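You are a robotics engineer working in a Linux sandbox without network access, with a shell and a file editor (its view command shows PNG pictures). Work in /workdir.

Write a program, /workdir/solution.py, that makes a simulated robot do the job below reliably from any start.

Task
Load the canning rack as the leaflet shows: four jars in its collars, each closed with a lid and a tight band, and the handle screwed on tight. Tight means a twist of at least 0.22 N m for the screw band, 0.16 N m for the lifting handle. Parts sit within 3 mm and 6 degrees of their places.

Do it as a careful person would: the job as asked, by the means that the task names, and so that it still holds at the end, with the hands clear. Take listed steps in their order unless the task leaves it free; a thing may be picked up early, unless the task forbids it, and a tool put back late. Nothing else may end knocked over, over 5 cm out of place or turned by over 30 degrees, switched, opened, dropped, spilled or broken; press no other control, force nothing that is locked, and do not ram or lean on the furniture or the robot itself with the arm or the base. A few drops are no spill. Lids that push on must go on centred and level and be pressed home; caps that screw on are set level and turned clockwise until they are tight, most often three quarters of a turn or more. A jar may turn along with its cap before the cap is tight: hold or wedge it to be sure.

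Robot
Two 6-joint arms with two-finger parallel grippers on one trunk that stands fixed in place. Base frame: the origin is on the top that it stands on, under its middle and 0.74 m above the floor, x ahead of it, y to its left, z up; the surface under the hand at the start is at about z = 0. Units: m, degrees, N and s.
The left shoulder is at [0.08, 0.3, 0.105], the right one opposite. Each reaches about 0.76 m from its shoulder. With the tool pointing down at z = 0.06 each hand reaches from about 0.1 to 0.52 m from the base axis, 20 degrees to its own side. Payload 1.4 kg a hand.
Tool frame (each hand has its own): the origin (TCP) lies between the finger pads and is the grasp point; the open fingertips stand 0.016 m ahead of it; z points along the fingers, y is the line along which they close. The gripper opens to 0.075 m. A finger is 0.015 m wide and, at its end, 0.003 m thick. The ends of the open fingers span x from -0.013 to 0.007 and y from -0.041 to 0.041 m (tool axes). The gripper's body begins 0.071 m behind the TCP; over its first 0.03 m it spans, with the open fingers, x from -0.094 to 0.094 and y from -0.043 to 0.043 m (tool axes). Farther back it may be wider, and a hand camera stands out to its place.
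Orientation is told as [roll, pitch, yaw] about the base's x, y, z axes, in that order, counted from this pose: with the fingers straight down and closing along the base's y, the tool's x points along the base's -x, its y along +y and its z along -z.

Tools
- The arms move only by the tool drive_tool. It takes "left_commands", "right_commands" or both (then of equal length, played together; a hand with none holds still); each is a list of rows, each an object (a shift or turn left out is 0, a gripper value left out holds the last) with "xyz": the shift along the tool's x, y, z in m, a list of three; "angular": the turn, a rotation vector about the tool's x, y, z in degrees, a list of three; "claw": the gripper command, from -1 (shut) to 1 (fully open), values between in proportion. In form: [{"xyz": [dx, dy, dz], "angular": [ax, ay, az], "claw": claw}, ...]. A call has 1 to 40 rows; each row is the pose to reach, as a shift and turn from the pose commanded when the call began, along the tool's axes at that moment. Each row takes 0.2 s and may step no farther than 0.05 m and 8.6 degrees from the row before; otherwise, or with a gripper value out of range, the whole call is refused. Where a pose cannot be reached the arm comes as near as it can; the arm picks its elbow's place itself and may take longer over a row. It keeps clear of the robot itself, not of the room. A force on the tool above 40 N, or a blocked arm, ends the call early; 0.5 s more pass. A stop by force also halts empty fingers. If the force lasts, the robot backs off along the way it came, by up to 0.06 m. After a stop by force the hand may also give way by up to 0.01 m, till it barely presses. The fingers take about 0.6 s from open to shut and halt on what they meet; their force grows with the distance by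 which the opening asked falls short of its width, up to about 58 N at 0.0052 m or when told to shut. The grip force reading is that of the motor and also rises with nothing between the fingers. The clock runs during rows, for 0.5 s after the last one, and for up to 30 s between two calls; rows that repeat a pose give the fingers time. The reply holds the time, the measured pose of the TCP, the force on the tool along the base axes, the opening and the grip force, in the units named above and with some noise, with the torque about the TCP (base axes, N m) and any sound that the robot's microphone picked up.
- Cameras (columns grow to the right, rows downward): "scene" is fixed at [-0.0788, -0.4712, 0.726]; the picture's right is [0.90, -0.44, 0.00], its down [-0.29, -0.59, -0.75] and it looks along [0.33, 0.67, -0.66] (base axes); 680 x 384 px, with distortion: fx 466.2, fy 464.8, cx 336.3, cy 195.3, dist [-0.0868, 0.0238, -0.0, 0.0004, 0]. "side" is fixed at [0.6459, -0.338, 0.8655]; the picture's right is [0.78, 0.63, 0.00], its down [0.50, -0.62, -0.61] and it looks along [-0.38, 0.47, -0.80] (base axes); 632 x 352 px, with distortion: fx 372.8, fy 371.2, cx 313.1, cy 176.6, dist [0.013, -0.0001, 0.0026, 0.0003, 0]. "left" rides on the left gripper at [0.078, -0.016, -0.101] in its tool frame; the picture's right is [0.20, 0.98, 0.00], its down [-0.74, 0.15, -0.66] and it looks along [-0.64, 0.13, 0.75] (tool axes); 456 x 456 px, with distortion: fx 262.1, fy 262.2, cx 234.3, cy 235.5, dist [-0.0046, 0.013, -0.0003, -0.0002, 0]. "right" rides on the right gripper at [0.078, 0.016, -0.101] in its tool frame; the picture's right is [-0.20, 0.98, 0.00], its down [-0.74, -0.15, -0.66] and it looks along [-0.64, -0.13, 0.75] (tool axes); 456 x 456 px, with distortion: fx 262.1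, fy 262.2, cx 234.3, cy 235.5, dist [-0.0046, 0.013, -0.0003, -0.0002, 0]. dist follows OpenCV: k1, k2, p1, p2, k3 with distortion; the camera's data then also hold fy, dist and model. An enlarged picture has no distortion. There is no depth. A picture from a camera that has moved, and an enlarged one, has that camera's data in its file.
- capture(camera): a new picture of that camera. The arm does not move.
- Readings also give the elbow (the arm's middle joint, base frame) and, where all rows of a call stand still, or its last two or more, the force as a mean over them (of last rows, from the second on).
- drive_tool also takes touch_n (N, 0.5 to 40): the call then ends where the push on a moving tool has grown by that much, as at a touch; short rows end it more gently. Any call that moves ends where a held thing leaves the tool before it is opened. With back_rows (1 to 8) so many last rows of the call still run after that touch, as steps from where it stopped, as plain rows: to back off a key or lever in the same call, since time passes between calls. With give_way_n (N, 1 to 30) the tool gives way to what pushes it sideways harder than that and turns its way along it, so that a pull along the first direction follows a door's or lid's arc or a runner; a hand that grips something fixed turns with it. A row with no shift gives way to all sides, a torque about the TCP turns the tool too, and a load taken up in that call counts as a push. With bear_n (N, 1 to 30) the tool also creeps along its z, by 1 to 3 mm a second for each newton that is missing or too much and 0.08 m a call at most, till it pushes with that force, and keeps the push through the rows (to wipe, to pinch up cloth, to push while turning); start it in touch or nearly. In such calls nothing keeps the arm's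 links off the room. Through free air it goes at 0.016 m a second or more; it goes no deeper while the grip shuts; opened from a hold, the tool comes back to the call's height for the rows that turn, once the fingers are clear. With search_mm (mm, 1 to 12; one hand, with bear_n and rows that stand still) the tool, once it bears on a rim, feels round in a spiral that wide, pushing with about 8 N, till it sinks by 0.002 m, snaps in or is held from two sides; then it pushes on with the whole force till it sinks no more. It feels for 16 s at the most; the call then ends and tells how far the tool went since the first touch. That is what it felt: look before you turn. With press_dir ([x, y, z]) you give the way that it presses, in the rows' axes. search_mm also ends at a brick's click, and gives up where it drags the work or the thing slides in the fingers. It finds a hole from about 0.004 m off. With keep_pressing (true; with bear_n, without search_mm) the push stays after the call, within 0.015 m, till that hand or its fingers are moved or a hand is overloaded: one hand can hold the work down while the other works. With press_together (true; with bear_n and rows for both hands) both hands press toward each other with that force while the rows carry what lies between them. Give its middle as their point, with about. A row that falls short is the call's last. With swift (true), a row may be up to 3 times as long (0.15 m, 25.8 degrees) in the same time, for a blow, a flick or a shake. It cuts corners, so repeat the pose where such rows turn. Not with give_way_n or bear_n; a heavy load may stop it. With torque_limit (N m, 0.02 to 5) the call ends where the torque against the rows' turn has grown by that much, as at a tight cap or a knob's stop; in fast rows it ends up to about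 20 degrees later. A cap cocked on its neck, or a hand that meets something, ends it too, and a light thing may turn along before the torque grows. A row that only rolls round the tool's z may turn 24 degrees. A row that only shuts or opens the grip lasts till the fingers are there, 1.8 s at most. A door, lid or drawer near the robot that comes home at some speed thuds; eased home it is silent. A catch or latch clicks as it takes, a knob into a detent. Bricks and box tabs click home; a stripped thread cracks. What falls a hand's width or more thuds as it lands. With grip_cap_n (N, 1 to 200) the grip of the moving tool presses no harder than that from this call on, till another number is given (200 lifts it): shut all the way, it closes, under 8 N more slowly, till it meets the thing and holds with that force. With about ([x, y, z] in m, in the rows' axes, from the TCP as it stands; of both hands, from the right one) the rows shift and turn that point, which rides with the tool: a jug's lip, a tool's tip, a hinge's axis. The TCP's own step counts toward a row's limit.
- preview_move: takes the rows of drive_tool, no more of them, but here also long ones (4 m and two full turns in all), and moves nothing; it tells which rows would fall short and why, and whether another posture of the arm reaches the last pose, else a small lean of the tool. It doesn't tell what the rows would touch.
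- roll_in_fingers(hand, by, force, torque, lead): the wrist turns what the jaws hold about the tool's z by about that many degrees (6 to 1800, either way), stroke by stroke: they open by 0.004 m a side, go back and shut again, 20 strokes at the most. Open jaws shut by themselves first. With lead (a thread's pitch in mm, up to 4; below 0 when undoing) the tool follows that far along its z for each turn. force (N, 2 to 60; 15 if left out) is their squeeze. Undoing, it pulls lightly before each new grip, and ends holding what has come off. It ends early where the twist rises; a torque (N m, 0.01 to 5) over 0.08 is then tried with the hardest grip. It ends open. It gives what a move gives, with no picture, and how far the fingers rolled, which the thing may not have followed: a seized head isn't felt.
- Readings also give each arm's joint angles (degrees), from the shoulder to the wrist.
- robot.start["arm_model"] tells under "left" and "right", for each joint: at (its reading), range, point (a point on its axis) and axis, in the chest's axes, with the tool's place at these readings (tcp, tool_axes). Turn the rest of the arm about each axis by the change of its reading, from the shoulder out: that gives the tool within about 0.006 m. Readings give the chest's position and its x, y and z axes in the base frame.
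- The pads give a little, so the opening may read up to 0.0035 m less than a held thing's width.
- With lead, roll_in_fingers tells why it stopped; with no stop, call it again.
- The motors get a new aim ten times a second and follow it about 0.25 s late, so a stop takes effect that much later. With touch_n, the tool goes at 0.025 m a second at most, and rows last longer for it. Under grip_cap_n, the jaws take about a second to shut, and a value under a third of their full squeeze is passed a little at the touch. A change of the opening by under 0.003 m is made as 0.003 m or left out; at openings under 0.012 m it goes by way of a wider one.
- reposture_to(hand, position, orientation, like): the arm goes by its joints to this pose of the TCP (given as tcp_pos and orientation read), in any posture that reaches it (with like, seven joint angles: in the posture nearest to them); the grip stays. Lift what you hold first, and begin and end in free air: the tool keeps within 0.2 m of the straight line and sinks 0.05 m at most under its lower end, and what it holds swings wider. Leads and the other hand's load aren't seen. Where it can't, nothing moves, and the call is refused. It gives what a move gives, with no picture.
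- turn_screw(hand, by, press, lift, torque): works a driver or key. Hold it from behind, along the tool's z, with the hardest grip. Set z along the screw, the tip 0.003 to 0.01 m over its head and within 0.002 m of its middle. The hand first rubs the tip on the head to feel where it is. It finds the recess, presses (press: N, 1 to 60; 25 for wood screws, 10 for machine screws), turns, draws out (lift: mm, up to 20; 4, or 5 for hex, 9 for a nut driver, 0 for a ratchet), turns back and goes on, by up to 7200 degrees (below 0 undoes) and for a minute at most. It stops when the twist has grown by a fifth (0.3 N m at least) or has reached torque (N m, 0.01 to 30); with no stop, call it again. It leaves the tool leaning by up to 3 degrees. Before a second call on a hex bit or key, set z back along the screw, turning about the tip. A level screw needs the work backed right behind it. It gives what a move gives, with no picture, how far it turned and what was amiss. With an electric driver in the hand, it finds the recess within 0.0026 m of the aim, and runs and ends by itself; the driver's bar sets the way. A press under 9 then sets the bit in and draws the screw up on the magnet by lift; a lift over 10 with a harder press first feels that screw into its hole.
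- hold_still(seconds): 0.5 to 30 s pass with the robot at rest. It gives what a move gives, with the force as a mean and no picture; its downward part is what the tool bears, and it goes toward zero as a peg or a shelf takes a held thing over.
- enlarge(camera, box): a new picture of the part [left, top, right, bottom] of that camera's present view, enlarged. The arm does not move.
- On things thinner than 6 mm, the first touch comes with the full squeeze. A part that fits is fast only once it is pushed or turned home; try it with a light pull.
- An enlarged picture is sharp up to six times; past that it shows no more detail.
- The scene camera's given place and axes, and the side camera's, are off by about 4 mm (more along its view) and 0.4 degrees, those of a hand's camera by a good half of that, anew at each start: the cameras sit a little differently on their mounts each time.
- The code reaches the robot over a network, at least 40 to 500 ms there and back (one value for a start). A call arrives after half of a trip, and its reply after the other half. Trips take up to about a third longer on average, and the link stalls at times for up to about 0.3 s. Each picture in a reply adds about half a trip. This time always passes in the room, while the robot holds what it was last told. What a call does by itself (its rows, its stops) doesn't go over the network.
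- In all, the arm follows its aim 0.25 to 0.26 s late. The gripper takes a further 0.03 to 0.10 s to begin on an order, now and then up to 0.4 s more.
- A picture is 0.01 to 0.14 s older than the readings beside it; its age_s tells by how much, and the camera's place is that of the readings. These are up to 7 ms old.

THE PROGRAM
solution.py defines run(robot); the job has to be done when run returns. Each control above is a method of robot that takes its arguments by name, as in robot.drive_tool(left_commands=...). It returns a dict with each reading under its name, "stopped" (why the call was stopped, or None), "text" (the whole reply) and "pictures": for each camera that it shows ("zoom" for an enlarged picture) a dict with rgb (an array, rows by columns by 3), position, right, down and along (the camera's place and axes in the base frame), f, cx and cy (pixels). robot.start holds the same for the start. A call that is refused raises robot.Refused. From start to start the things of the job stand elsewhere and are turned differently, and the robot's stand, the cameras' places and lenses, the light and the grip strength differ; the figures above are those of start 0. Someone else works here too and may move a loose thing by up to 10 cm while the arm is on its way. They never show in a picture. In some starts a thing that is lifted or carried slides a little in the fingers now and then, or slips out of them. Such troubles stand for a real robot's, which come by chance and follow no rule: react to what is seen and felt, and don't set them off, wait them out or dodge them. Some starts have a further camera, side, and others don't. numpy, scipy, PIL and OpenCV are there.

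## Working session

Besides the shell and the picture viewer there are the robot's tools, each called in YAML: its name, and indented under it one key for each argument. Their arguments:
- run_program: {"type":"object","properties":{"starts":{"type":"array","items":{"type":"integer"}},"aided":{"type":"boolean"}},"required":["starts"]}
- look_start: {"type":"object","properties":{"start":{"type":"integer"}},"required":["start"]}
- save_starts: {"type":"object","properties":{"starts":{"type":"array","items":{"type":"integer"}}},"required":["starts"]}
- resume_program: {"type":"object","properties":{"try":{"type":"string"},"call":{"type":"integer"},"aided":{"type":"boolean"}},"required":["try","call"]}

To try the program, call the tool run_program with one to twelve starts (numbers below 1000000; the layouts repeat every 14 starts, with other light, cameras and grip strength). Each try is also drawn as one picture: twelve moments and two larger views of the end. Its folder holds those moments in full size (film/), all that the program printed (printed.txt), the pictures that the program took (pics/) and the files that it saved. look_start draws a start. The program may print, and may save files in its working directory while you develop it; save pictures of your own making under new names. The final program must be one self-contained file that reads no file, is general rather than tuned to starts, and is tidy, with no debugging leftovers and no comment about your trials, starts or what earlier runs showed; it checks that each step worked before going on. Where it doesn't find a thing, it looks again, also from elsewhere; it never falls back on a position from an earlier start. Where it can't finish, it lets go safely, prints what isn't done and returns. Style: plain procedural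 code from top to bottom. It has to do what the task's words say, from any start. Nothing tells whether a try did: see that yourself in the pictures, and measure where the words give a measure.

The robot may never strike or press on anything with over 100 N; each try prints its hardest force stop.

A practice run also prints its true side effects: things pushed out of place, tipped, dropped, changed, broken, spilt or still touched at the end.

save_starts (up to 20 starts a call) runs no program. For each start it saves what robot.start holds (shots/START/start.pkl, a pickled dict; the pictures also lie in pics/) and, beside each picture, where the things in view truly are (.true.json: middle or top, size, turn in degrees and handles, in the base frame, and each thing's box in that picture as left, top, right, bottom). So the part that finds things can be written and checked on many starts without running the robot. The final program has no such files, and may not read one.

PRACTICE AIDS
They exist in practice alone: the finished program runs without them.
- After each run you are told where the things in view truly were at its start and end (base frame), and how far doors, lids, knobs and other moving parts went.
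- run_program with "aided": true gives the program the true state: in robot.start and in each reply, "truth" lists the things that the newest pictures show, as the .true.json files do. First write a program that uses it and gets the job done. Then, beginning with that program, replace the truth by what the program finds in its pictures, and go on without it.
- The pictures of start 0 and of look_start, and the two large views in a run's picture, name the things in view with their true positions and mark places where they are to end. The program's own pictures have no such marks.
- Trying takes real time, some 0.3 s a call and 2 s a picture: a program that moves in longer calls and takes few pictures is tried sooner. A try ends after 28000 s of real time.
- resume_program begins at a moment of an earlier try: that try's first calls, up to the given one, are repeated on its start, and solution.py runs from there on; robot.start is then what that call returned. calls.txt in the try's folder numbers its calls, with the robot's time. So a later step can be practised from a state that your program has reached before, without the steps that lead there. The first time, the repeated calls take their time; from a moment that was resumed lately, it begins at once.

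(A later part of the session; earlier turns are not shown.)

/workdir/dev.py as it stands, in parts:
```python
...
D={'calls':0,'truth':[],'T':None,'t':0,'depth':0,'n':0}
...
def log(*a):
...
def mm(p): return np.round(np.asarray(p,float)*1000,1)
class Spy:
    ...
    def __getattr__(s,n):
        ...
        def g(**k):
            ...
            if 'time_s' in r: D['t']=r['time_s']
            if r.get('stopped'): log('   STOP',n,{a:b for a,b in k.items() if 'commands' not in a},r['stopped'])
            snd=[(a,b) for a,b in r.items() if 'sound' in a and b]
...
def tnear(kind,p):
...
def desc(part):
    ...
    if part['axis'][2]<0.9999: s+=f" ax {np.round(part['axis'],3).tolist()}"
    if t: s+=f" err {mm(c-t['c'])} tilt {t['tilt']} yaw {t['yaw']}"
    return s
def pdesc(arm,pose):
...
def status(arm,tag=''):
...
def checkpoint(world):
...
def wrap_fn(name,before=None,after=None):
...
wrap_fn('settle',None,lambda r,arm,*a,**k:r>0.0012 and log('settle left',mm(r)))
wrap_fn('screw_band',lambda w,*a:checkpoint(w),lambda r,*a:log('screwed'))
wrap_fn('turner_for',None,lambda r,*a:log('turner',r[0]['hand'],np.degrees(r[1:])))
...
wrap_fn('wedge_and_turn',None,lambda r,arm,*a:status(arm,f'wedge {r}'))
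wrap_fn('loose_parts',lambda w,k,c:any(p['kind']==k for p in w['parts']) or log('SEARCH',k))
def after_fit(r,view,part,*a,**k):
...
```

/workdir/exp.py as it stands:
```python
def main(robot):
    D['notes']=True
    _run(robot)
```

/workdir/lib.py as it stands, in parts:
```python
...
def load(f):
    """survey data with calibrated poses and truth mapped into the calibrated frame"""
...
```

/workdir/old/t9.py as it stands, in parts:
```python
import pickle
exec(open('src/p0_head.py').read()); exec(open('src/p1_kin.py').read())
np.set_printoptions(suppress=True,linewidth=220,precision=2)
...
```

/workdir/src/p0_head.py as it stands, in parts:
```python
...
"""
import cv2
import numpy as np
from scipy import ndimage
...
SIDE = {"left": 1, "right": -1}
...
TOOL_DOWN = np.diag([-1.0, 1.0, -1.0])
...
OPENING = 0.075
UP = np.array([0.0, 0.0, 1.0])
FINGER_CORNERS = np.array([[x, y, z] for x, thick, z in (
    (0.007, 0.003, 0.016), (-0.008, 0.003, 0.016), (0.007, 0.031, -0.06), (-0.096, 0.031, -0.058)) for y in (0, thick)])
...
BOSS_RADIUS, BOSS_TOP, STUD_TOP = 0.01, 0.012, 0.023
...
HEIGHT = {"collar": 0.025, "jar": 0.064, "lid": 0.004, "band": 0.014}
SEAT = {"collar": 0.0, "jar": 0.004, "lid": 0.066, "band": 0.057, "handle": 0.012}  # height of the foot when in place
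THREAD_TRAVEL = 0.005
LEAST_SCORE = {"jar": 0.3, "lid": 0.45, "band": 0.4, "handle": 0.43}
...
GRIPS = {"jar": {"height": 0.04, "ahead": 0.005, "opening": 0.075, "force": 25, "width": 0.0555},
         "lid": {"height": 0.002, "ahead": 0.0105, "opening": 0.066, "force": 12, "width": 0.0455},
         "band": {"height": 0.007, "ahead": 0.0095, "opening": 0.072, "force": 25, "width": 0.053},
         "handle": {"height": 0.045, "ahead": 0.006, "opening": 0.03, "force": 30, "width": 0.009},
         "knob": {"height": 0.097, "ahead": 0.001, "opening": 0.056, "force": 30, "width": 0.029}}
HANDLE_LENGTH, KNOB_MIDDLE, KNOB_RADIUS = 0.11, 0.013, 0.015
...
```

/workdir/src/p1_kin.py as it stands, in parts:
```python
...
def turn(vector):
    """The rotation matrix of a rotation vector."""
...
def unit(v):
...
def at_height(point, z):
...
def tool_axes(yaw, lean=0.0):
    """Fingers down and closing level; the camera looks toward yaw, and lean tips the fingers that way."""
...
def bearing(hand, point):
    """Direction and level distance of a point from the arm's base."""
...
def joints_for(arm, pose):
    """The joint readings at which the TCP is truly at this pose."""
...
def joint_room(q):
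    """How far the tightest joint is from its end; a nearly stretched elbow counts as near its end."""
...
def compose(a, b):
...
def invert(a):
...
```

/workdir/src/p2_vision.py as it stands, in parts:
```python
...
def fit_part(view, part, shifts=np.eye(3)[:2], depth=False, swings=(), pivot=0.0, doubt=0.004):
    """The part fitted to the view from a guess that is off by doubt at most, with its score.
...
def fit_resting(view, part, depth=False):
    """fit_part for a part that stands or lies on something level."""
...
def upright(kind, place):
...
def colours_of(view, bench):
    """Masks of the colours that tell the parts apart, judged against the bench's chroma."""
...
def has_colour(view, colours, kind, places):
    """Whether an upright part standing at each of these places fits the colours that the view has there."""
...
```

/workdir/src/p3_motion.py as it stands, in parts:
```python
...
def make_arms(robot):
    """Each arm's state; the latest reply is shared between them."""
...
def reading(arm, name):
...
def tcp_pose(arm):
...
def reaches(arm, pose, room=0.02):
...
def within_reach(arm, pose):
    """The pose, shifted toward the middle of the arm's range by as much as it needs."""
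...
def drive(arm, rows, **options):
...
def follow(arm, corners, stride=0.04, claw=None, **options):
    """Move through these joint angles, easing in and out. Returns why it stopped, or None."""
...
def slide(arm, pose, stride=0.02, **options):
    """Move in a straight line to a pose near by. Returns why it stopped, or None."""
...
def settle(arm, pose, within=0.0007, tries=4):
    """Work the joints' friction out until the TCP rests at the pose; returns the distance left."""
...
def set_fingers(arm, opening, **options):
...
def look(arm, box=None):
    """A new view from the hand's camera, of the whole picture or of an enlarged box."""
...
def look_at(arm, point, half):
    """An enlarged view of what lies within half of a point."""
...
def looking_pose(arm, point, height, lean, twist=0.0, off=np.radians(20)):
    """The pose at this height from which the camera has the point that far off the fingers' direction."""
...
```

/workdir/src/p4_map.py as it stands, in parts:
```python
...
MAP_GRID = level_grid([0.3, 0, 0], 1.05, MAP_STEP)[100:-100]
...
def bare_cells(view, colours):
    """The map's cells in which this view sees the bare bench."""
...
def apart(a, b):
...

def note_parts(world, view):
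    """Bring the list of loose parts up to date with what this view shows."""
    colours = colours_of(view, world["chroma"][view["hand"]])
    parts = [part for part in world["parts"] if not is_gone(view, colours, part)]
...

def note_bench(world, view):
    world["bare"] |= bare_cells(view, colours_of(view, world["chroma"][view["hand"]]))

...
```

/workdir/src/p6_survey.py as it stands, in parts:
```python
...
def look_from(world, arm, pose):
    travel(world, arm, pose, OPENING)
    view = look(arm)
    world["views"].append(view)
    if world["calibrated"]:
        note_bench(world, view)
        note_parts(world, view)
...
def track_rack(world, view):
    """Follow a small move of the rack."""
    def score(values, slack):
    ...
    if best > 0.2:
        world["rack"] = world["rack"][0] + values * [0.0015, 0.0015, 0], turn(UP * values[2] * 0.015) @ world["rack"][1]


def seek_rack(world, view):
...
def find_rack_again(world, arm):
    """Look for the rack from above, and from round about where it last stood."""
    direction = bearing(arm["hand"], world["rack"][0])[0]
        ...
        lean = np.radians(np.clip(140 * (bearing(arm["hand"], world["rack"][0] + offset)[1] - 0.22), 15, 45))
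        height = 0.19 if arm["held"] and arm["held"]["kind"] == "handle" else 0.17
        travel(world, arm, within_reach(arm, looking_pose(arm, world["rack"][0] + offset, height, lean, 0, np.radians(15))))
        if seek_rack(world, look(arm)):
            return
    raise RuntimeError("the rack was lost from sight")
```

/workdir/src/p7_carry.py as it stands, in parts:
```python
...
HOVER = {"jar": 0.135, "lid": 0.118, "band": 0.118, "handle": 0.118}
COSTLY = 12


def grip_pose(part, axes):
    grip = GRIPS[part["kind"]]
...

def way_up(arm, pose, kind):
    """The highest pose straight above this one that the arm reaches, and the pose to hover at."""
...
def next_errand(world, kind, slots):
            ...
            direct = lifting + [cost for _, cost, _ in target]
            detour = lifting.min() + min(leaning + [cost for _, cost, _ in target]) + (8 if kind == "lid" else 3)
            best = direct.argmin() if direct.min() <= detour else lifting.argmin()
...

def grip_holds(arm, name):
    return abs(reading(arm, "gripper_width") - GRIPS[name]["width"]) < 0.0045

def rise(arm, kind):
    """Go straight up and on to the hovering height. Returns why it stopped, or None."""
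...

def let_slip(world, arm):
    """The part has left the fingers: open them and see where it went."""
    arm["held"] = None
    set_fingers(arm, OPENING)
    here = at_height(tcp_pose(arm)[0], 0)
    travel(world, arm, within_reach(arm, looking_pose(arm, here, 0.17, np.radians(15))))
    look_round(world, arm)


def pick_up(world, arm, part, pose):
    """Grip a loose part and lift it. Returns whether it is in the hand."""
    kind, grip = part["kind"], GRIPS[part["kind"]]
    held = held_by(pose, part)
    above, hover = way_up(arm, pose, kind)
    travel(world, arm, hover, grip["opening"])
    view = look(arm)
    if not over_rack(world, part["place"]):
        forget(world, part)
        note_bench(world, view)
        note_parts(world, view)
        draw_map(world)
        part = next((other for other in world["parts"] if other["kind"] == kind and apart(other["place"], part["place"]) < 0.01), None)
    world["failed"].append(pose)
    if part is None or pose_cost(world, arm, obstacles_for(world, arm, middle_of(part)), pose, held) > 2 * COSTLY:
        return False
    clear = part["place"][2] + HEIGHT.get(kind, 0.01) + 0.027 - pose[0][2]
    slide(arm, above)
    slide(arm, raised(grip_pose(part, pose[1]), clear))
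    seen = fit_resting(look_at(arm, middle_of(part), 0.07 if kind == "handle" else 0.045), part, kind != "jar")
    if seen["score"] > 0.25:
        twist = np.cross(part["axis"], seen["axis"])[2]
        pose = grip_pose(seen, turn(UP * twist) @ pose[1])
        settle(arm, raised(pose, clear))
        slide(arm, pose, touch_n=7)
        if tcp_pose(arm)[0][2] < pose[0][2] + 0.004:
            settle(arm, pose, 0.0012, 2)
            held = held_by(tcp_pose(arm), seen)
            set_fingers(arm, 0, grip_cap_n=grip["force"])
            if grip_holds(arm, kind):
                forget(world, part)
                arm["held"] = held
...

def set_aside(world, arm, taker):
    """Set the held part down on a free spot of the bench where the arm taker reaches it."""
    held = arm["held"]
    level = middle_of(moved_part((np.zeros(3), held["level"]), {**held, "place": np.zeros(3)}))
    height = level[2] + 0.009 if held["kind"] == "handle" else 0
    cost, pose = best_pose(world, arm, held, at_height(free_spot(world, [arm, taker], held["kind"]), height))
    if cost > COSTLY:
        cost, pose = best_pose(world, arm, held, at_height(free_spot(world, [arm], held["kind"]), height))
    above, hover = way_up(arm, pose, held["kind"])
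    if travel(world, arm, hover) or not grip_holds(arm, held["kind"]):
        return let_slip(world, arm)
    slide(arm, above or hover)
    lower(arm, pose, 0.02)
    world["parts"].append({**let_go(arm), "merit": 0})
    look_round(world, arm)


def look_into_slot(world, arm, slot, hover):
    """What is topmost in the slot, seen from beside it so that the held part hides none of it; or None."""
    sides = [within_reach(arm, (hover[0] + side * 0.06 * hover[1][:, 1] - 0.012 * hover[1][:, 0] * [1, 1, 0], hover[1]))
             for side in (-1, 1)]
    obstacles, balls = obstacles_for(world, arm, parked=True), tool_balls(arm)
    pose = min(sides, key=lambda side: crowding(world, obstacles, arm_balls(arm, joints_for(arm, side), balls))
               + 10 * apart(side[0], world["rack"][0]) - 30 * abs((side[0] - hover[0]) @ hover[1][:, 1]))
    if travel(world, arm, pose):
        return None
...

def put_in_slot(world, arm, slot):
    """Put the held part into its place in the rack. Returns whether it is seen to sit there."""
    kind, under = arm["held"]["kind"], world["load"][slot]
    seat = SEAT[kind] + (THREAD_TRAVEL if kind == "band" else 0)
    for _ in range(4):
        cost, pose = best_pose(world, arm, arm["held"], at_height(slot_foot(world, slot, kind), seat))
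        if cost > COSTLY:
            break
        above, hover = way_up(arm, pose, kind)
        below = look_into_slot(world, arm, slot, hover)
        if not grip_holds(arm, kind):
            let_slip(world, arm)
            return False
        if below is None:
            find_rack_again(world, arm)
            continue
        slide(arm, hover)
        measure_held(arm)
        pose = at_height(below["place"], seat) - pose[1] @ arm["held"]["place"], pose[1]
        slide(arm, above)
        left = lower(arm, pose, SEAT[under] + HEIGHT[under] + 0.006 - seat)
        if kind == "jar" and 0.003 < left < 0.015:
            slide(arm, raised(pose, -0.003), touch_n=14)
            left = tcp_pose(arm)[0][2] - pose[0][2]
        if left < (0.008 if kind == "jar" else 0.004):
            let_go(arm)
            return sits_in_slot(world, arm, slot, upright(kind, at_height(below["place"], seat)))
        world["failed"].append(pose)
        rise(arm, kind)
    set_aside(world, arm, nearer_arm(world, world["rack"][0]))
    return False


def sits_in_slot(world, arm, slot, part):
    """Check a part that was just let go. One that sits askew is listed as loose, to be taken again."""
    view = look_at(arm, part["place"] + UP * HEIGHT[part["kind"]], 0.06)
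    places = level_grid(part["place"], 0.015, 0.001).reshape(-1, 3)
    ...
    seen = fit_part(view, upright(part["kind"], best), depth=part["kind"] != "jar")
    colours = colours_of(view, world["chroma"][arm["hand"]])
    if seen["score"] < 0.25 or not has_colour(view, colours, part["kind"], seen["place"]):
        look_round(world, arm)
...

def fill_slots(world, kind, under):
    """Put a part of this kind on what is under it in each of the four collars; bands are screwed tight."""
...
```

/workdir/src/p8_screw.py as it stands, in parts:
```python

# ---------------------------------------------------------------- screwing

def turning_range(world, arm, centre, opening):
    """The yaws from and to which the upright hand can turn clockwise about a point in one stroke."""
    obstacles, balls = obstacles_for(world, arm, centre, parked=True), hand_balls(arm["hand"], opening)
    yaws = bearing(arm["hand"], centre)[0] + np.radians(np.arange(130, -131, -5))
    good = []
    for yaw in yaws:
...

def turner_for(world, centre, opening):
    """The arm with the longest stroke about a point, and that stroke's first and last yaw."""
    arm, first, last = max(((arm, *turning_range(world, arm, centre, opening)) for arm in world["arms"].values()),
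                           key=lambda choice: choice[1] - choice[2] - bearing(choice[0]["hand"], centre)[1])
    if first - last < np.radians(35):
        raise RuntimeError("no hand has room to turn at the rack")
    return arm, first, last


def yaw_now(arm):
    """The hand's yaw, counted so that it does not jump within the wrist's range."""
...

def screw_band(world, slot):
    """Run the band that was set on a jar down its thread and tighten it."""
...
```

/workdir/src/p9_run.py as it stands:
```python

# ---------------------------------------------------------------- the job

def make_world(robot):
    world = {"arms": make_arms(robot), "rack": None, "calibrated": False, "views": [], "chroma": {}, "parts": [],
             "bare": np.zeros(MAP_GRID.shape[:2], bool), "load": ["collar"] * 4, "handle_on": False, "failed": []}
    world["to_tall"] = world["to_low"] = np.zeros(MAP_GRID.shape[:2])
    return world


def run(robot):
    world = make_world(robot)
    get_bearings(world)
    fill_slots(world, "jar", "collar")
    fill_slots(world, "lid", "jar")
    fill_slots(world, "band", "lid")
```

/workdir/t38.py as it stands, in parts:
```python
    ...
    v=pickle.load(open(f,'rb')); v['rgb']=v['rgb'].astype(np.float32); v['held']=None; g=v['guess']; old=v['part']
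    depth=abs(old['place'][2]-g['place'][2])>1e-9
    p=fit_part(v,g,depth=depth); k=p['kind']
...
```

```bash
cd /workdir; sed -i "s/depth=abs(old\['place'\]\[2\]-g\['place'\]\[2\])>1e-9/depth=bool(abs(old['place'][2]-g['place'][2])>1e-9)/" t38.py; python3 t38.py
```

```text
('jar', np.False_, False) 29 old [0.175 0.464] new [0.231 0.554] shift [0.025 0.011 0.   ] [0.083 0.101 0.   ]
('jar', np.True_, True) 5 old [0.303 0.339] new [0.372 0.439] shift [-0.046 -0.002  0.172] [0.112 0.059 0.182]
('collar', np.False_, False) 3 old [0.377 0.387] new [0.441 0.448] shift [0.042 0.021 0.   ] [0.029 0.029 0.   ]
('lid', np.False_, True) 10 old [0.68  0.726] new [0.708 0.821] shift [-0.019  0.011 -0.76 ] [0.061 0.061 0.15 ]
('lid', np.True_, True) 12 old [0.37  0.436] new [0.473 0.52 ] shift [ 0.034  0.028 -0.8  ] [0.162 0.109 0.199]
('band', np.False_, True) 12 old [0.579 0.625] new [0.701 0.751] shift [-0.052  0.049 -0.148] [0.078 0.087 0.094]
('band', np.True_, True) 5 old [0.507 0.529] new [0.588 0.623] shift [ 0.027 -0.012 -0.064] [0.065 0.052 0.108]
('band', np.False_, False) 3 old [0.621 0.692] new [0.76  0.805] shift [ 0.   -0.01  0.  ] [0.026 0.015 0.   ]
('lid', np.False_, False) 1 old [0.697 0.697] new [0.779 0.779] shift [-0.312 -0.562  0.   ] [0. 0. 0.]
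```

```bash
cd /workdir; python3 - <<'EOF'
def sub(f,a,b):
    s=open(f).read(); assert s.count(a)==1,(f,s.count(a),a); open(f,'w').write(s.replace(a,b))
def between(f,a,b,new):
    s=open(f).read(); i=s.index(a); j=s.index(b,i) if b else len(s); open(f,'w').write(s[:i]+new+s[j:])
f='src/p7_carry.py'
between(f,'def grip_pose','def way_up','''def tip_height(pose, opening):
    """The height of the lowest corner of the fingertips."""
    tips = np.concatenate([(FINGER_CORNERS[:4] + [0, opening / 2, 0]) * [1, side, 1] for side in (-1, 1)])
    return pose[0][2] + (tips @ pose[1][2]).min()


def grip_pose(part, axes):
    """The pose with these axes in which a part is gripped, drawn back as far as the bench demands."""
    grip = GRIPS[part["kind"]]
    position = part["place"] + part["axis"] * grip["height"] - axes[:, 2] * grip["ahead"]
    bench = min(part["place"][2], 0.004) if part["kind"] != "handle" and part["place"][2] < 0.01 else 0
    return position + axes[:, 2] * max(bench - tip_height((position, axes), grip["opening"]), 0) / axes[2, 2], axes


def held_by(pose, part, grip=None):
    """The part in the frame of a tool at this pose, whose axes are kept as those that hold it level."""
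    return {**moved_part(invert(pose), part), "level": pose[1], "grip": grip or part["kind"]}


''')
sub(f,'''(8 if kind == "lid" else 3)''','''DETOUR[kind]''')
sub(f,'''COSTLY = 12
''','''COSTLY = 12
DETOUR = {"jar": 3, "lid": 6, "band": 1.5, "handle": 3}  # the cost of setting a part down for the other arm
UNDER = {"jar": "collar", "lid": "jar", "band": "lid"}
''')
between(f,'def grip_holds','def rise','''def holds(arm, grip=None):
    """Whether the fingers stand as far apart as the held part is wide."""
    return abs(reading(arm, "gripper_width") - GRIPS[grip or arm["held"]["grip"]]["width"]) < 0.0045


''')
between(f,'def let_slip','def set_aside','''def let_slip(world, arm):
    """The part has left the fingers: open them and see where it went."""
    kind, arm["held"] = arm["held"]["kind"], None
    set_fingers(arm, OPENING)
    here = at_height(tcp_pose(arm)[0], 0)
    travel(world, arm, within_reach(arm, looking_pose(arm, here, 0.17, np.radians(15))))
    look_round(world, arm)
    if kind in UNDER and over_rack(world, here, 0.05):
        view = find_rack_again(world, arm)
        for slot in open_slots(world, kind):
            seen = fit_resting(view, upright(kind, set_down_place(world, slot, kind)))
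            if seen["score"] > LEAST_SCORE[kind] and has_colour(view, colours_in(world, view), kind, seen["place"]):
                world["load"][slot] = kind


def pick_up(world, arm, part, pose):
    """Grip a loose part and lift it. Returns whether it is in the hand."""
    kind, grip = part["kind"], GRIPS[part["kind"]]
    held = held_by(pose, part)
    above, hover = way_up(arm, pose, kind)
    travel(world, arm, hover, grip["opening"])
    if not over_rack(world, part["place"]):
        forget(world, part)
        look_round(world, arm)
        part = next((other for other in world["parts"] if other["kind"] == kind and apart(other["place"], part["place"]) < 0.012), None)
    world["failed"].append(pose)
    if part is None or pose_cost(world, arm, obstacles_for(world, arm, middle_of(part)), pose, held) > 2 * COSTLY:
        return False
    top = HEIGHT.get(kind, 0.012)
    clear = part["place"][2] + top + 0.011 - tip_height(pose, grip["opening"])
    slide(arm, above)
    slide(arm, raised(grip_pose(part, pose[1]), clear))
    view = look_at(arm, middle_of(part) + UP * 0.7 * top, 0.07 if kind == "handle" else 0.045)
    seen = fit_resting(view, part, kind != "jar")
    if seen["score"] > 0.25:
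        twist = np.cross(moved_part(pose, held)["axis"], seen["axis"])[2]
        pose = grip_pose(seen, turn(UP * twist) @ pose[1])
        to_bench = tip_height(pose, grip["opening"]) < 0.0045
        settle(arm, raised(pose, clear))
        slide(arm, raised(pose, -0.003 * to_bench), touch_n=6)
        left = tcp_pose(arm)[0][2] - pose[0][2]
        if left < 0.005:
            settle(arm, raised(pose, (left + 0.0005) * to_bench), 0.0012, 2)
            set_fingers(arm, 0, grip_cap_n=grip["force"])
            if holds(arm, kind):
                forget(world, part)
                arm["held"] = held_by(pose, seen)
                if not rise(arm, kind) and holds(arm):
                    world["failed"].pop()
                    return True
                let_slip(world, arm)
                return False
            set_fingers(arm, grip["opening"])
    rise(arm, kind)
    forget(world, part)
    look_round(world, arm)
    return False


def measure_held(arm):
    """See where exactly the held part sits in the fingers."""
    pose = tcp_pose(arm)
    part = moved_part(pose, arm["held"])
    if part["kind"] == "handle":
        view = {**look_at(arm, middle_of(part), 0.055), "held": None}
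        across, along = np.cross(pose[1][:, 1], part["axis"]), part["axis"]
        seen = fit_part(view, part, [across, along], False, [across, pose[1][:, 1]], GRIPS[part["grip"]]["height"], 0.008)
    else:
        view = {**look_at(arm, part["place"] + 0.6 * UP * HEIGHT[part["kind"]], 0.045), "held": None}
        seen = fit_part(view, part, depth=True)
    if seen["score"] > 0.25:
        arm["held"] = moved_part(invert(pose), seen)


def lower(arm, pose, clear):
    """Come to rest that far above a pose, then go down till it touches. Returns the height left."""
    slide(arm, raised(pose, clear), 0.015)
    settle(arm, raised(pose, clear), 0.0005)
    slide(arm, raised(pose, -0.003), touch_n=6)
    return tcp_pose(arm)[0][2] - pose[0][2]


def feel_home(arm, pose):
    """Feel round for the opening with a held part that rests on a rim. Returns the height left."""
    drive(arm, [{}] * 3, bear_n=6, search_mm=4, press_dir=(-UP @ tcp_pose(arm)[1]).tolist())
    return tcp_pose(arm)[0][2] - pose[0][2]


def let_go(arm):
    """Open the fingers and go up. Returns the part as it was left."""
    part = moved_part(tcp_pose(arm), arm["held"])
    arm["held"] = None
    set_fingers(arm, min(GRIPS[part["grip"]]["width"] + 0.016, OPENING))
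    rise(arm, part["kind"])
    return part


''')
between(f,'def set_aside','def look_into_slot','''def set_aside(world, arm, taker):
    """Set the held part down on a free spot of the bench where the arm taker reaches it."""
    held = arm["held"]
    slope = (held["level"] @ held["axis"])[2]
    height = slope * HANDLE_LENGTH / 2 + 0.009 * (1 - slope) if held["kind"] == "handle" else 0
    cost, pose = best_pose(world, arm, held, at_height(free_spot(world, [arm, taker], held["kind"]), height))
    if cost > COSTLY:
        cost, pose = best_pose(world, arm, held, at_height(free_spot(world, [arm], held["kind"]), height))
    above, hover = way_up(arm, pose, held["kind"])
    if travel(world, arm, hover) or slide(arm, above or hover) or not holds(arm):
        return let_slip(world, arm)
    lower(arm, pose, 0.02)
    world["parts"].append({**let_go(arm), "merit": 0})
    look_round(world, arm)


def open_slots(world, kind):
    return [slot for slot, top in enumerate(world["load"]) if top == UNDER[kind]]


def set_down_place(world, slot, kind):
    return slot_foot(world, slot, kind) + UP * THREAD_TRAVEL * (kind == "band")


''')
between(f,'def put_in_slot','def sits_in_slot','''def put_in_slot(world, arm, slot):
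    """Put the held part into its place in the rack. Returns whether it is seen to sit there."""
    kind, under = arm["held"]["kind"], world["load"][slot]
    seat = set_down_place(world, slot, kind)[2]
    for _ in range(4):
        cost, pose = best_pose(world, arm, arm["held"], set_down_place(world, slot, kind))
        if cost > COSTLY or not holds(arm):
            break
        above, hover = way_up(arm, pose, kind)
        below = look_into_slot(world, arm, slot, hover)
        if not holds(arm):
            break
        if below is None:
            find_rack_again(world, arm)
            continue
        if slide(arm, hover):
            continue
        measure_held(arm)
        pose = at_height(below["place"], seat) - pose[1] @ arm["held"]["place"], pose[1]
        slide(arm, above)
        left = lower(arm, pose, SEAT[under] + HEIGHT[under] + 0.008 - seat)
        if kind != "lid" and 0.003 < left < 0.025 and holds(arm):
            left = feel_home(arm, pose)
        if left < (0.004 if kind == "band" else 0.007) and holds(arm):
            let_go(arm)
            return sits_in_slot(world, arm, slot, upright(kind, at_height(below["place"], seat)))
        world["failed"].append(pose)
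        rise(arm, kind)
    if holds(arm):
        set_aside(world, arm, nearer_arm(world, world["rack"][0]))
    else:
        let_slip(world, arm)
    return False


''')
sub(f,'''    colours = colours_of(view, world["chroma"][arm["hand"]])
    if seen["score"] < 0.25 or not has_colour(view, colours, part["kind"], seen["place"]):''','''    if seen["score"] < 0.25 or not has_colour(view, colours_in(world, view), part["kind"], seen["place"]):''')
between(f,'def fill_slots',None,'''def fill_slot(world, kind):
    """Fetch one part of this kind and put it into the rack, or at least nearer to it."""
    part, arm, pose, slot = next_errand(world, kind, open_slots(world, kind))
    if not pick_up(world, arm, part, pose):
        return
    if slot is None:
        set_aside(world, arm, nearer_arm(world, world["rack"][0]))
    else:
        put_in_slot(world, arm, slot)
''')
f='src/p4_map.py'
sub(f,'''def note_parts(world, view):
    """Bring the list of loose parts up to date with what this view shows."""
    colours = colours_of(view, world["chroma"][view["hand"]])''','''def colours_in(world, view):
    return colours_of(view, world["chroma"][view["hand"]])


def note_parts(world, view):
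    """Bring the list of loose parts up to date with what this view shows."""
    colours = colours_in(world, view)''')
sub(f,'''bare_cells(view, colours_of(view, world["chroma"][view["hand"]]))''','''bare_cells(view, colours_in(world, view))''')
f='src/p6_survey.py'
sub(f,'''    """Look for the rack from above, and from round about where it last stood."""''','''    """Look for the rack from above, and from round about where it last stood. Returns the view that has it."""''')
sub(f,'''        if seek_rack(world, look(arm)):
            return
''','''        view = look(arm)
        if seek_rack(world, view):
            return view
''')
sub(f,'''height = 0.19 if arm["held"] and arm["held"]["kind"] == "handle" else 0.17''','''height = 0.19 if world["handle_on"] or (arm["held"] and arm["held"]["kind"] == "handle") else 0.17''')

f='src/p8_screw.py'
between(f,'def turner_for','def yaw_now','''def turner_for(world, centre, opening):
    """The arm with the longest stroke about a point, and that stroke's first and last yaw."""
    arm, first, last = max(((arm, *turning_range(world, arm, centre, opening)) for arm in world["arms"].values()),
                           key=lambda choice: choice[1] - choice[2] - bearing(choice[0]["hand"], centre)[1])
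    if first - last < np.radians(35):
        raise RuntimeError("no hand has room to turn at the rack")
    return arm, first, last


''')
sub(f,'''# ---------------------------------------------------------------- screwing
''','''# ---------------------------------------------------------------- screwing

# For each thread: the grip, the opening between strokes, the TCP's height over the part's foot, and the pitch.
THREADS = {"band": {"grip": "band", "opening": 0.068, "height": 0.0135, "pitch": 0.004},
           "handle": {"grip": "knob", "opening": 0.046, "height": 0.098, "pitch": 0.00125}}

''')
between(f,'def screw_band',None,'''def straddle(world, kind, foot_of):
    """Bring an open hand down round a part that was set on its thread; foot_of() tells where that is.

    Returns the arm, the first and last yaw of its stroke, and the part as seen.
    """
    thread = THREADS[kind]
    for _ in range(3):
        arm, first, last = turner_for(world, foot_of() + UP * thread["height"], thread["opening"])
        above, hover = way_up(arm, (foot_of() + UP * thread["height"], tool_axes(first)), kind)
        travel(world, arm, hover, thread["opening"])
        seen = sight_on_thread(arm, upright(kind, foot_of()), False)
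        if seen["score"] > 0.3:
            slide(arm, above or hover)
            lower(arm, (seen["place"] + UP * (thread["height"] + 0.002), tool_axes(first)), 0.025)
            return arm, first, last, seen
        find_rack_again(world, arm)
    raise RuntimeError(f"the {kind} is not to be seen on its thread")


def sight_on_thread(arm, part, depth):
    reach = 0.045 if part["kind"] == "band" else 0.06
    return fit_resting(look_at(arm, part["place"] + UP * 0.8 * THREADS[part["kind"]]["height"], reach), part, depth)


def screw_down(arm, first, last, part, turned=0.0):
    """Run a part down its thread stroke by stroke, tighten it, and leave it."""
    kind, thread = part["kind"], THREADS[part["kind"]]
    needed = 2 * np.pi * THREAD_TRAVEL / thread["pitch"] + np.radians(80)
    stopped, tight = None, False
    for _ in range(int(2 * needed / (first - last)) + 6):
        part = sight_on_thread(arm, part, True)
        height = part["place"][2] - SEAT[kind]
        if part["score"] < 0.25:
            break
        settle(arm, (part["place"] + UP * (thread["height"] + 0.002 - 0.6 * np.clip(height, 0, THREAD_TRAVEL)), tool_axes(first)))
        seated = height < 0.0025 and (turned > needed or bool(stopped))
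        set_fingers(arm, 0, grip_cap_n=200 if seated else 25)
        if not holds(arm, thread["grip"]):
            break
        start = yaw_now(arm)
        if seated and kind == "band":
            tight = wedge_and_turn(arm, min(first - last, np.radians(48))) > 0.15
        else:
            drive(arm, [{}] * 3, bear_n=12)
            if kind == "band":
                turn_about(arm, part["place"], max(last, first - max(needed + 0.2 - turned, 2)), bear_n=12)
            elif seated:
                tight = bool(turn_about(arm, part["place"], max(last, first - np.radians(80)), 2.5, bear_n=12, torque_limit=0.28))
            else:
                stopped = turn_about(arm, part["place"], last, bear_n=12, torque_limit=0.16)
        stroke = start - yaw_now(arm)
        turned += stroke
        set_fingers(arm, thread["opening"])
        if tight:
            break
        turn_about(arm, part["place"], first, 7.8)
        part["place"] = at_height(part["place"], SEAT[kind] + max(height - stroke / (2 * np.pi) * thread["pitch"], 0))
    set_fingers(arm, thread["opening"])
    rise(arm, kind)
    if not tight:
        raise RuntimeError(f"the {kind} would not screw down tight")


def screw_band(world, slot):
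    screw_down(*straddle(world, "band", lambda: set_down_place(world, slot, "band")))
    world["tight"].add(slot)


# ---------------------------------------------------------------- the handle

KNOB_IN_HAND = np.array([-0.003, 0.0, GRIPS["knob"]["ahead"]])


def shaft_grip(world, arm, handle):
    """The least cost of gripping the lying handle by its shaft, and the pose for that."""
    obstacles = obstacles_for(world, arm, middle_of(handle), parked=True)
    along = unit(handle["axis"] * [1, 1, 0])
    fingers = hand_balls(arm["hand"], GRIPS["handle"]["width"])
    choices = [(np.inf, None)]
    for way, lean, tilt in product((0, 180), (0, 12, -12, 24, -24, 34), (0, 10, -10, 20, -20)):
        axes = turn(along * np.radians(tilt)) @ tool_axes(np.arctan2(along[1], along[0]) + np.radians(way), np.radians(lean))
        pose = grip_pose(handle, axes)
        held = held_by(pose, handle)
        if ball_gap(fingers, part_balls(held)[-1:]) > 0.001:
            choices.append((pose_cost(world, arm, obstacles, pose, held) + (lean / 25) ** 2 + (tilt / 14) ** 2, pose))
    return min(choices, key=lambda choice: choice[0])


def knob_grip(handle, toward):
    """The pose whose fingers lie along the handle and hold its knob, with the camera on the side toward."""
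    y = unit(np.cross(-handle["axis"], toward))
    axes = np.stack([np.cross(y, -handle["axis"]), y, -handle["axis"]], 1)
    return handle["place"] + handle["axis"] * GRIPS["knob"]["height"] - axes @ KNOB_IN_HAND, axes


def backed(pose, by):
    return pose[0] - by * pose[1][:, 2], pose[1]


def meeting(world, giver, taker):
    """The two hands' poses for passing the handle, where both arms have the most room."""
    held, own = giver["held"], tool_balls(giver, GRIPS["handle"]["opening"])[:-5]
    plain = knob_grip(held, -UP)
    grips = [knob_grip(held, plain[1] @ turn(UP * np.radians(spin))[:, 0]) for spin in (0, 35, -35, 70, -70)]
    balls = hand_balls(taker["hand"], GRIPS["knob"]["opening"])
    grips = [grip for grip in grips if ball_gap(own, np.c_[grip[0] + balls[:, :3] @ grip[1].T, balls[:, 3]]) > 0.008]
    choices = []
    for x, y, z, heading, lean, twist in product((0.22, 0.3, 0.38), (-0.07, 0, 0.07), (0.2, 0.26), (30, 55, 80, 105),
                                                 (35, 55, 75, 95), range(60, 301, 30)):
        axes = tool_axes(-SIDE[taker["hand"]] * np.radians(heading), np.radians(lean)) @ turn(UP * np.radians(twist))
        pose = compose((np.array([x, y, z]), axes), invert(plain))
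        room = joint_room(joints_for(giver, pose))
        for grip in grips * bool(room > 0.1):
            choices.append((min(room, joint_room(joints_for(taker, compose(pose, grip)))), pose, compose(pose, grip)))
    obstacles = [obstacles_for(world, arm, parked=True) for arm in (giver, taker)]

    def cost(choice):
        joints = [[joints_for(arm, backed(pose, by)) for by in (0, 0.06)] for arm, pose in zip((giver, taker), choice[1:])]
        giving, taking = arm_balls(giver, joints[0][0], tool_balls(giver)), arm_balls(taker, joints[1][0], balls)
        links = min(ball_gap(giving[-9:], taking), ball_gap(giving, taking[-9:]))
        lowest = min((each[:-8, 2] - each[:-8, 3]).min() for each in (giving, taking))
        return (crowding(world, obstacles[0], giving) + crowding(world, obstacles[1], taking) + 100 * max(0.03 - links, 0)
                + 100 * max(0.1 - lowest, 0) + 10 * max(0.4 - min(map(joint_room, joints[0] + joints[1])), 0))

    best = min(sorted(choices, key=lambda choice: -choice[0])[:80], key=cost, default=None)
    return None if best is None or cost(best) > 6 else best[1:]


def hand_over(world, giver, taker):
    """Pass the handle from the hand that holds its shaft to the other, which takes its knob."""
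    poses = meeting(world, giver, taker)
    if poses is None:
        world["failed"].append(giver["held"]["taken_at"])
        set_aside(world, giver, giver)
        return False
    travel(world, giver, poses[0])
    for _ in range(3):
        if not holds(giver):
            let_slip(world, giver)
            return False
        measure_held(giver)
        handle = moved_part(tcp_pose(giver), giver["held"])
        pose = knob_grip(handle, poses[1][1][:, 0])
        go_to(world, taker, backed(pose, 0.06), GRIPS["knob"]["opening"])
        slide(taker, backed(pose, 0.035))
        seen = fit_part(look_at(taker, handle["place"] + 0.075 * handle["axis"], 0.05), handle, pose[1].T[:2], doubt=0.008)
        handle = seen if seen["score"] > 0.25 else handle
        pose = knob_grip(handle, pose[1][:, 0])
        settle(taker, backed(pose, 0.035))
        if not slide(taker, pose, touch_n=8):
            settle(taker, pose, 0.001, 2)
            set_fingers(taker, 0, grip_cap_n=GRIPS["knob"]["force"])
        if holds(taker, "knob"):
            giver["held"], taker["held"] = None, {**held_by(pose, handle, "knob"), "level": TOOL_DOWN}
            set_fingers(giver, 0.04)
            slide(giver, backed(tcp_pose(giver), 0.06))
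            return True
        set_fingers(taker, GRIPS["knob"]["opening"])
        slide(taker, backed(pose, 0.06))
    set_aside(world, giver, giver)
    return False


def with_socket_at(arm, point, yaw):
    """The most upright pose that the arm reaches with the held handle's socket at a point, or None."""
    axes = turn(np.cross(tool_axes(yaw) @ arm["held"]["axis"], UP)) @ tool_axes(yaw)
    direction = bearing(arm["hand"], point)[0]
    leaning = [turn(lean * np.array([np.sin(direction), -np.cos(direction), 0])) @ axes for lean in np.radians(np.arange(0, 31, 2))]
    return next((pose for pose in ((point - each @ arm["held"]["place"], each) for each in leaning) if reaches(arm, pose, 0.05)), None)


def way_to_stud(arm, stud, yaws):
    """The poses down to the stud at the first of these yaws that allows them all, the last one upright."""
    for yaw in yaws:
        way = [with_socket_at(arm, at_height(stud, z), yaw) for z in (0.088, 0.075, 0.06, 0.045, 0.03, SEAT["handle"] + THREAD_TRAVEL)]
        if all(way) and (way[-2][1] @ arm["held"]["axis"])[2] > 0.999:
            return way, yaw
    raise RuntimeError("the stud is out of reach")


def put_on_stud(world, arm, first, last):
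    """Set the handle, held by its knob, on the stud. Returns whether it sits there."""
    for _ in range(4):
        way, yaw = way_to_stud(arm, world["rack"][0], np.arange(first, last + 0.5, -0.2))
        if travel(world, arm, way[0]) or not holds(arm):
            break
        measure_held(arm)
        if not track_rack(world, look(arm)):
            find_rack_again(world, arm)
            continue
        way, yaw = way_to_stud(arm, world["rack"][0], np.arange(yaw, last + 0.5, -0.2))
        follow(arm, [joints_for(arm, pose) for pose in way[:3]], 0.012)
        measure_held(arm)
        stud = fit_resting(look_at(arm, at_height(world["rack"][0], BOSS_TOP), 0.035), upright("stud", world["rack"][0]))
        agrees = stud["score"] > 0.2 and apart(stud["place"], world["rack"][0]) < 0.003
        way, yaw = way_to_stud(arm, stud["place"] if agrees else world["rack"][0], np.arange(yaw, last + 0.5, -0.2))
        follow(arm, [joints_for(arm, pose) for pose in way[2:5]], 0.012)
        left = lower(arm, way[-1], 0.012)
        if left > 0.003 and holds(arm):
            left = feel_home(arm, way[-1])
        if abs(left) < 0.003 and holds(arm):
            return True
        follow(arm, [joints_for(arm, pose) for pose in way[-2::-1]], 0.015)
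    if holds(arm):
        set_aside(world, arm, other_arm(world, arm))
    else:
        let_slip(world, arm)
    return False


def mount_handle(world):
    """Do the next thing that brings the handle on to the stud and makes it tight."""
    thread = THREADS["handle"]
    if world["handle_on"]:
        screw_down(*straddle(world, "handle", lambda: at_height(world["rack"][0], SEAT["handle"] + THREAD_TRAVEL / 2)))
        world["tight"].add("handle")
        return
    handles = loose_parts(world, "handle", 1)
    if not handles:
        raise RuntimeError("the handle was not found")
    grips = {hand: shaft_grip(world, arm, handles[0]) for hand, arm in world["arms"].items()}
    plans = []
    for taker in world["arms"].values():
        first, last = turning_range(world, taker, at_height(world["rack"][0], SEAT["handle"] + 0.104), thread["opening"])
        slowness = 8 / (first - last) if first - last > 1 else np.inf
        plans += [(grips[arm["hand"]][0] + slowness + DETOUR["handle"] * (arm is taker), arm, taker, first, last)
                  for arm in world["arms"].values()]
    cost, arm, taker, first, last = min(plans, key=lambda plan: plan[0])
    if cost > 2 * COSTLY:
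        raise RuntimeError("the handle or the stud is out of reach")
    if not pick_up(world, arm, handles[0], grips[arm["hand"]][1]):
        return
    arm["held"]["taken_at"] = grips[arm["hand"]][1]
    if arm is taker:
        set_aside(world, arm, other_arm(world, arm))
    elif hand_over(world, arm, taker) and put_on_stud(world, taker, first, last):
        handle = upright("handle", moved_part(tcp_pose(taker), taker["held"])["place"])
        world["handle_on"], start = True, yaw_now(taker)
        drive(taker, [{}] * 3, bear_n=8)
        turn_about(taker, handle["place"], last, bear_n=8, torque_limit=0.16)
        taker["held"], turned = None, start - yaw_now(taker)
        set_fingers(taker, thread["opening"])
        turn_about(taker, handle["place"], first, 7.8)
        screw_down(taker, first, last, handle, turned)
        world["tight"].add("handle")
''')
f='src/p6_survey.py'
sub(f,'''    """Follow a small move of the rack."""''','''    """Follow a small move of the rack. Returns whether it was seen."""''')
sub(f,'''turn(UP * values[2] * 0.015) @ world["rack"][1]
''','''turn(UP * values[2] * 0.015) @ world["rack"][1]
    return best > 0.2
''')
sub('src/p0_head.py','import cv2\n','from itertools import product\n\nimport cv2\n')
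open('src/p9_run.py','w').write('''

# ---------------------------------------------------------------- the job

def make_world(robot):
    nothing = np.zeros(MAP_GRID.shape[:2])
    return {"arms": make_arms(robot), "rack": None, "calibrated": False, "views": [], "chroma": {}, "parts": [],
            "bare": nothing > 0, "to_tall": nothing, "to_low": nothing, "failed": [],
            "load": ["collar"] * 4, "handle_on": False, "tight": set()}


def left_to_do(world):
    """What is not done yet, in the leaflet's order."""
    stack = ["collar", "jar", "lid", "band"]
    missing = [kind for kind in stack for top in world["load"] if stack.index(top) < stack.index(kind) and kind != "band"]
    return missing + ["band"] * len({0, 1, 2, 3} - world["tight"]) + ["handle"] * ("handle" not in world["tight"])


def take_next_step(world):
    kind = left_to_do(world)[0]
    loose = [slot for slot, top in enumerate(world["load"]) if top == "band" and slot not in world["tight"]]
    if not world["calibrated"]:
        get_bearings(world)
    elif loose:
        screw_band(world, loose[0])
    elif kind == "handle":
        mount_handle(world)
    else:
        fill_slot(world, kind)


def free_hands(world):
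    """Set down whatever is held, and draw both arms away from the work."""
    for arm in world["arms"].values():
        if arm["held"]:
            set_aside(world, arm, arm)
    for arm in world["arms"].values():
        park(world, arm)


def work(world, troubles):
    """Take step after step. Returns why the job cannot be finished, or None when it is done."""
    failures = 0
    for _ in range(60):
        try:
            if failures:
                free_hands(world)
            take_next_step(world)
            failures = 0
        except troubles as trouble:
            failures += 1
            if failures == 3:
                return str(trouble)
        if not left_to_do(world):
            return None
    return "too many attempts failed"


def run(robot):
    world = make_world(robot)
    troubles = (RuntimeError, robot.Refused)
    reason = work(world, troubles)
    if reason:
        print(f"Not finished, as {reason}. Still to be fitted: {', '.join(left_to_do(world))}.")
    else:
        print("The rack is loaded: four jars with lids and tight bands, and the handle is tight.")
    try:
        free_hands(world)
    except troubles as trouble:
        print(f"The hands could not be drawn clear, as {trouble}.")
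''')
f='dev.py'
sub(f,'''wrap_fn('loose_parts',''','''wrap_fn('feel_home',None,lambda r,arm,*a:(status(arm,f'feel_home {r*1000:.1f}'),log(arm['reply']['text'][:400].replace('\\n',' | ')) if D.get('text') else 0))
wrap_fn('mount_handle',lambda w:checkpoint(w))
wrap_fn('shaft_grip',None,lambda r,w,arm,h:log('shaft_grip',round(r[0],2),pdesc(arm,r[1]) if r[1] else None))
wrap_fn('meeting',None,lambda r,w,g,t:log('meeting',r and (pdesc(g,r[0]),pdesc(t,r[1])),f"cpu {D['cpu']:.1f}"))
wrap_fn('hand_over',None,lambda r,w,g,t:(status(t,f'hand_over {r}'),checkpoint(w)))
wrap_fn('put_on_stud',None,lambda r,w,a,*x:status(a,f'put_on_stud {r}'))
wrap_fn('screw_down',None,lambda r,a,*x:log('screwed down'))
_step=take_next_step
def take_next_step(world):
    try: _step(world)
    except Exception: log(traceback.format_exc()[-600:]); raise
wrap_fn('loose_parts',''')
sub(f,'''wrap_fn('screw_band',lambda w,*a:checkpoint(w),lambda r,*a:log('screwed'))''','''wrap_fn('screw_band',lambda w,*a:checkpoint(w))''')
sub(f,'''            if r.get('stopped'): log('   STOP',n,{a:b for a,b in k.items() if 'commands' not in a},r['stopped'])''','''            if r.get('stopped') and not ('touch_n' in k and 'changed by as much' in r['stopped']): log('   STOP',{a:b for a,b in k.items() if 'commands' not in a and a!='press_dir'},r['stopped'][:150])''')
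sub(f,'''    if t: s+=f" err''','''    if part['kind']=='stud':
        t=tnear('rack',c); return s+(f" err {mm(c-t['c'])[:2]}" if t else '')
    if t: s+=f" err''')
EOF
./mk.sh exp.py; python3 -c "
import pickle; L=pickle.load(open('layouts.pkl','rb')); print(type(L), len(L)); x=L[0]; print(x if not isinstance(x,list) else [(t['name'],t['centre'],t['size'],t['yaw']) for t in x if t['name'] not in ('currant jelly jar','sealing lid','screw band')])"
```

```text
<class 'dict'> 14
[('canning rack', [0.3, 0.2, 0.012], [0.17, 0.17, 0.024], -90.0), ('lifting handle', [0.474, 0.146, 0.012], [0.03, 0.03, 0.11], 7.0), ('enamel canning pot', [0.585, -0.3, 0.083], [0.248, 0.242, 0.165], -90.0), ('canning leaflet', [0.62, 0.317, 0.133], [0.42, 0.193, 0.265], -84.0)]
```

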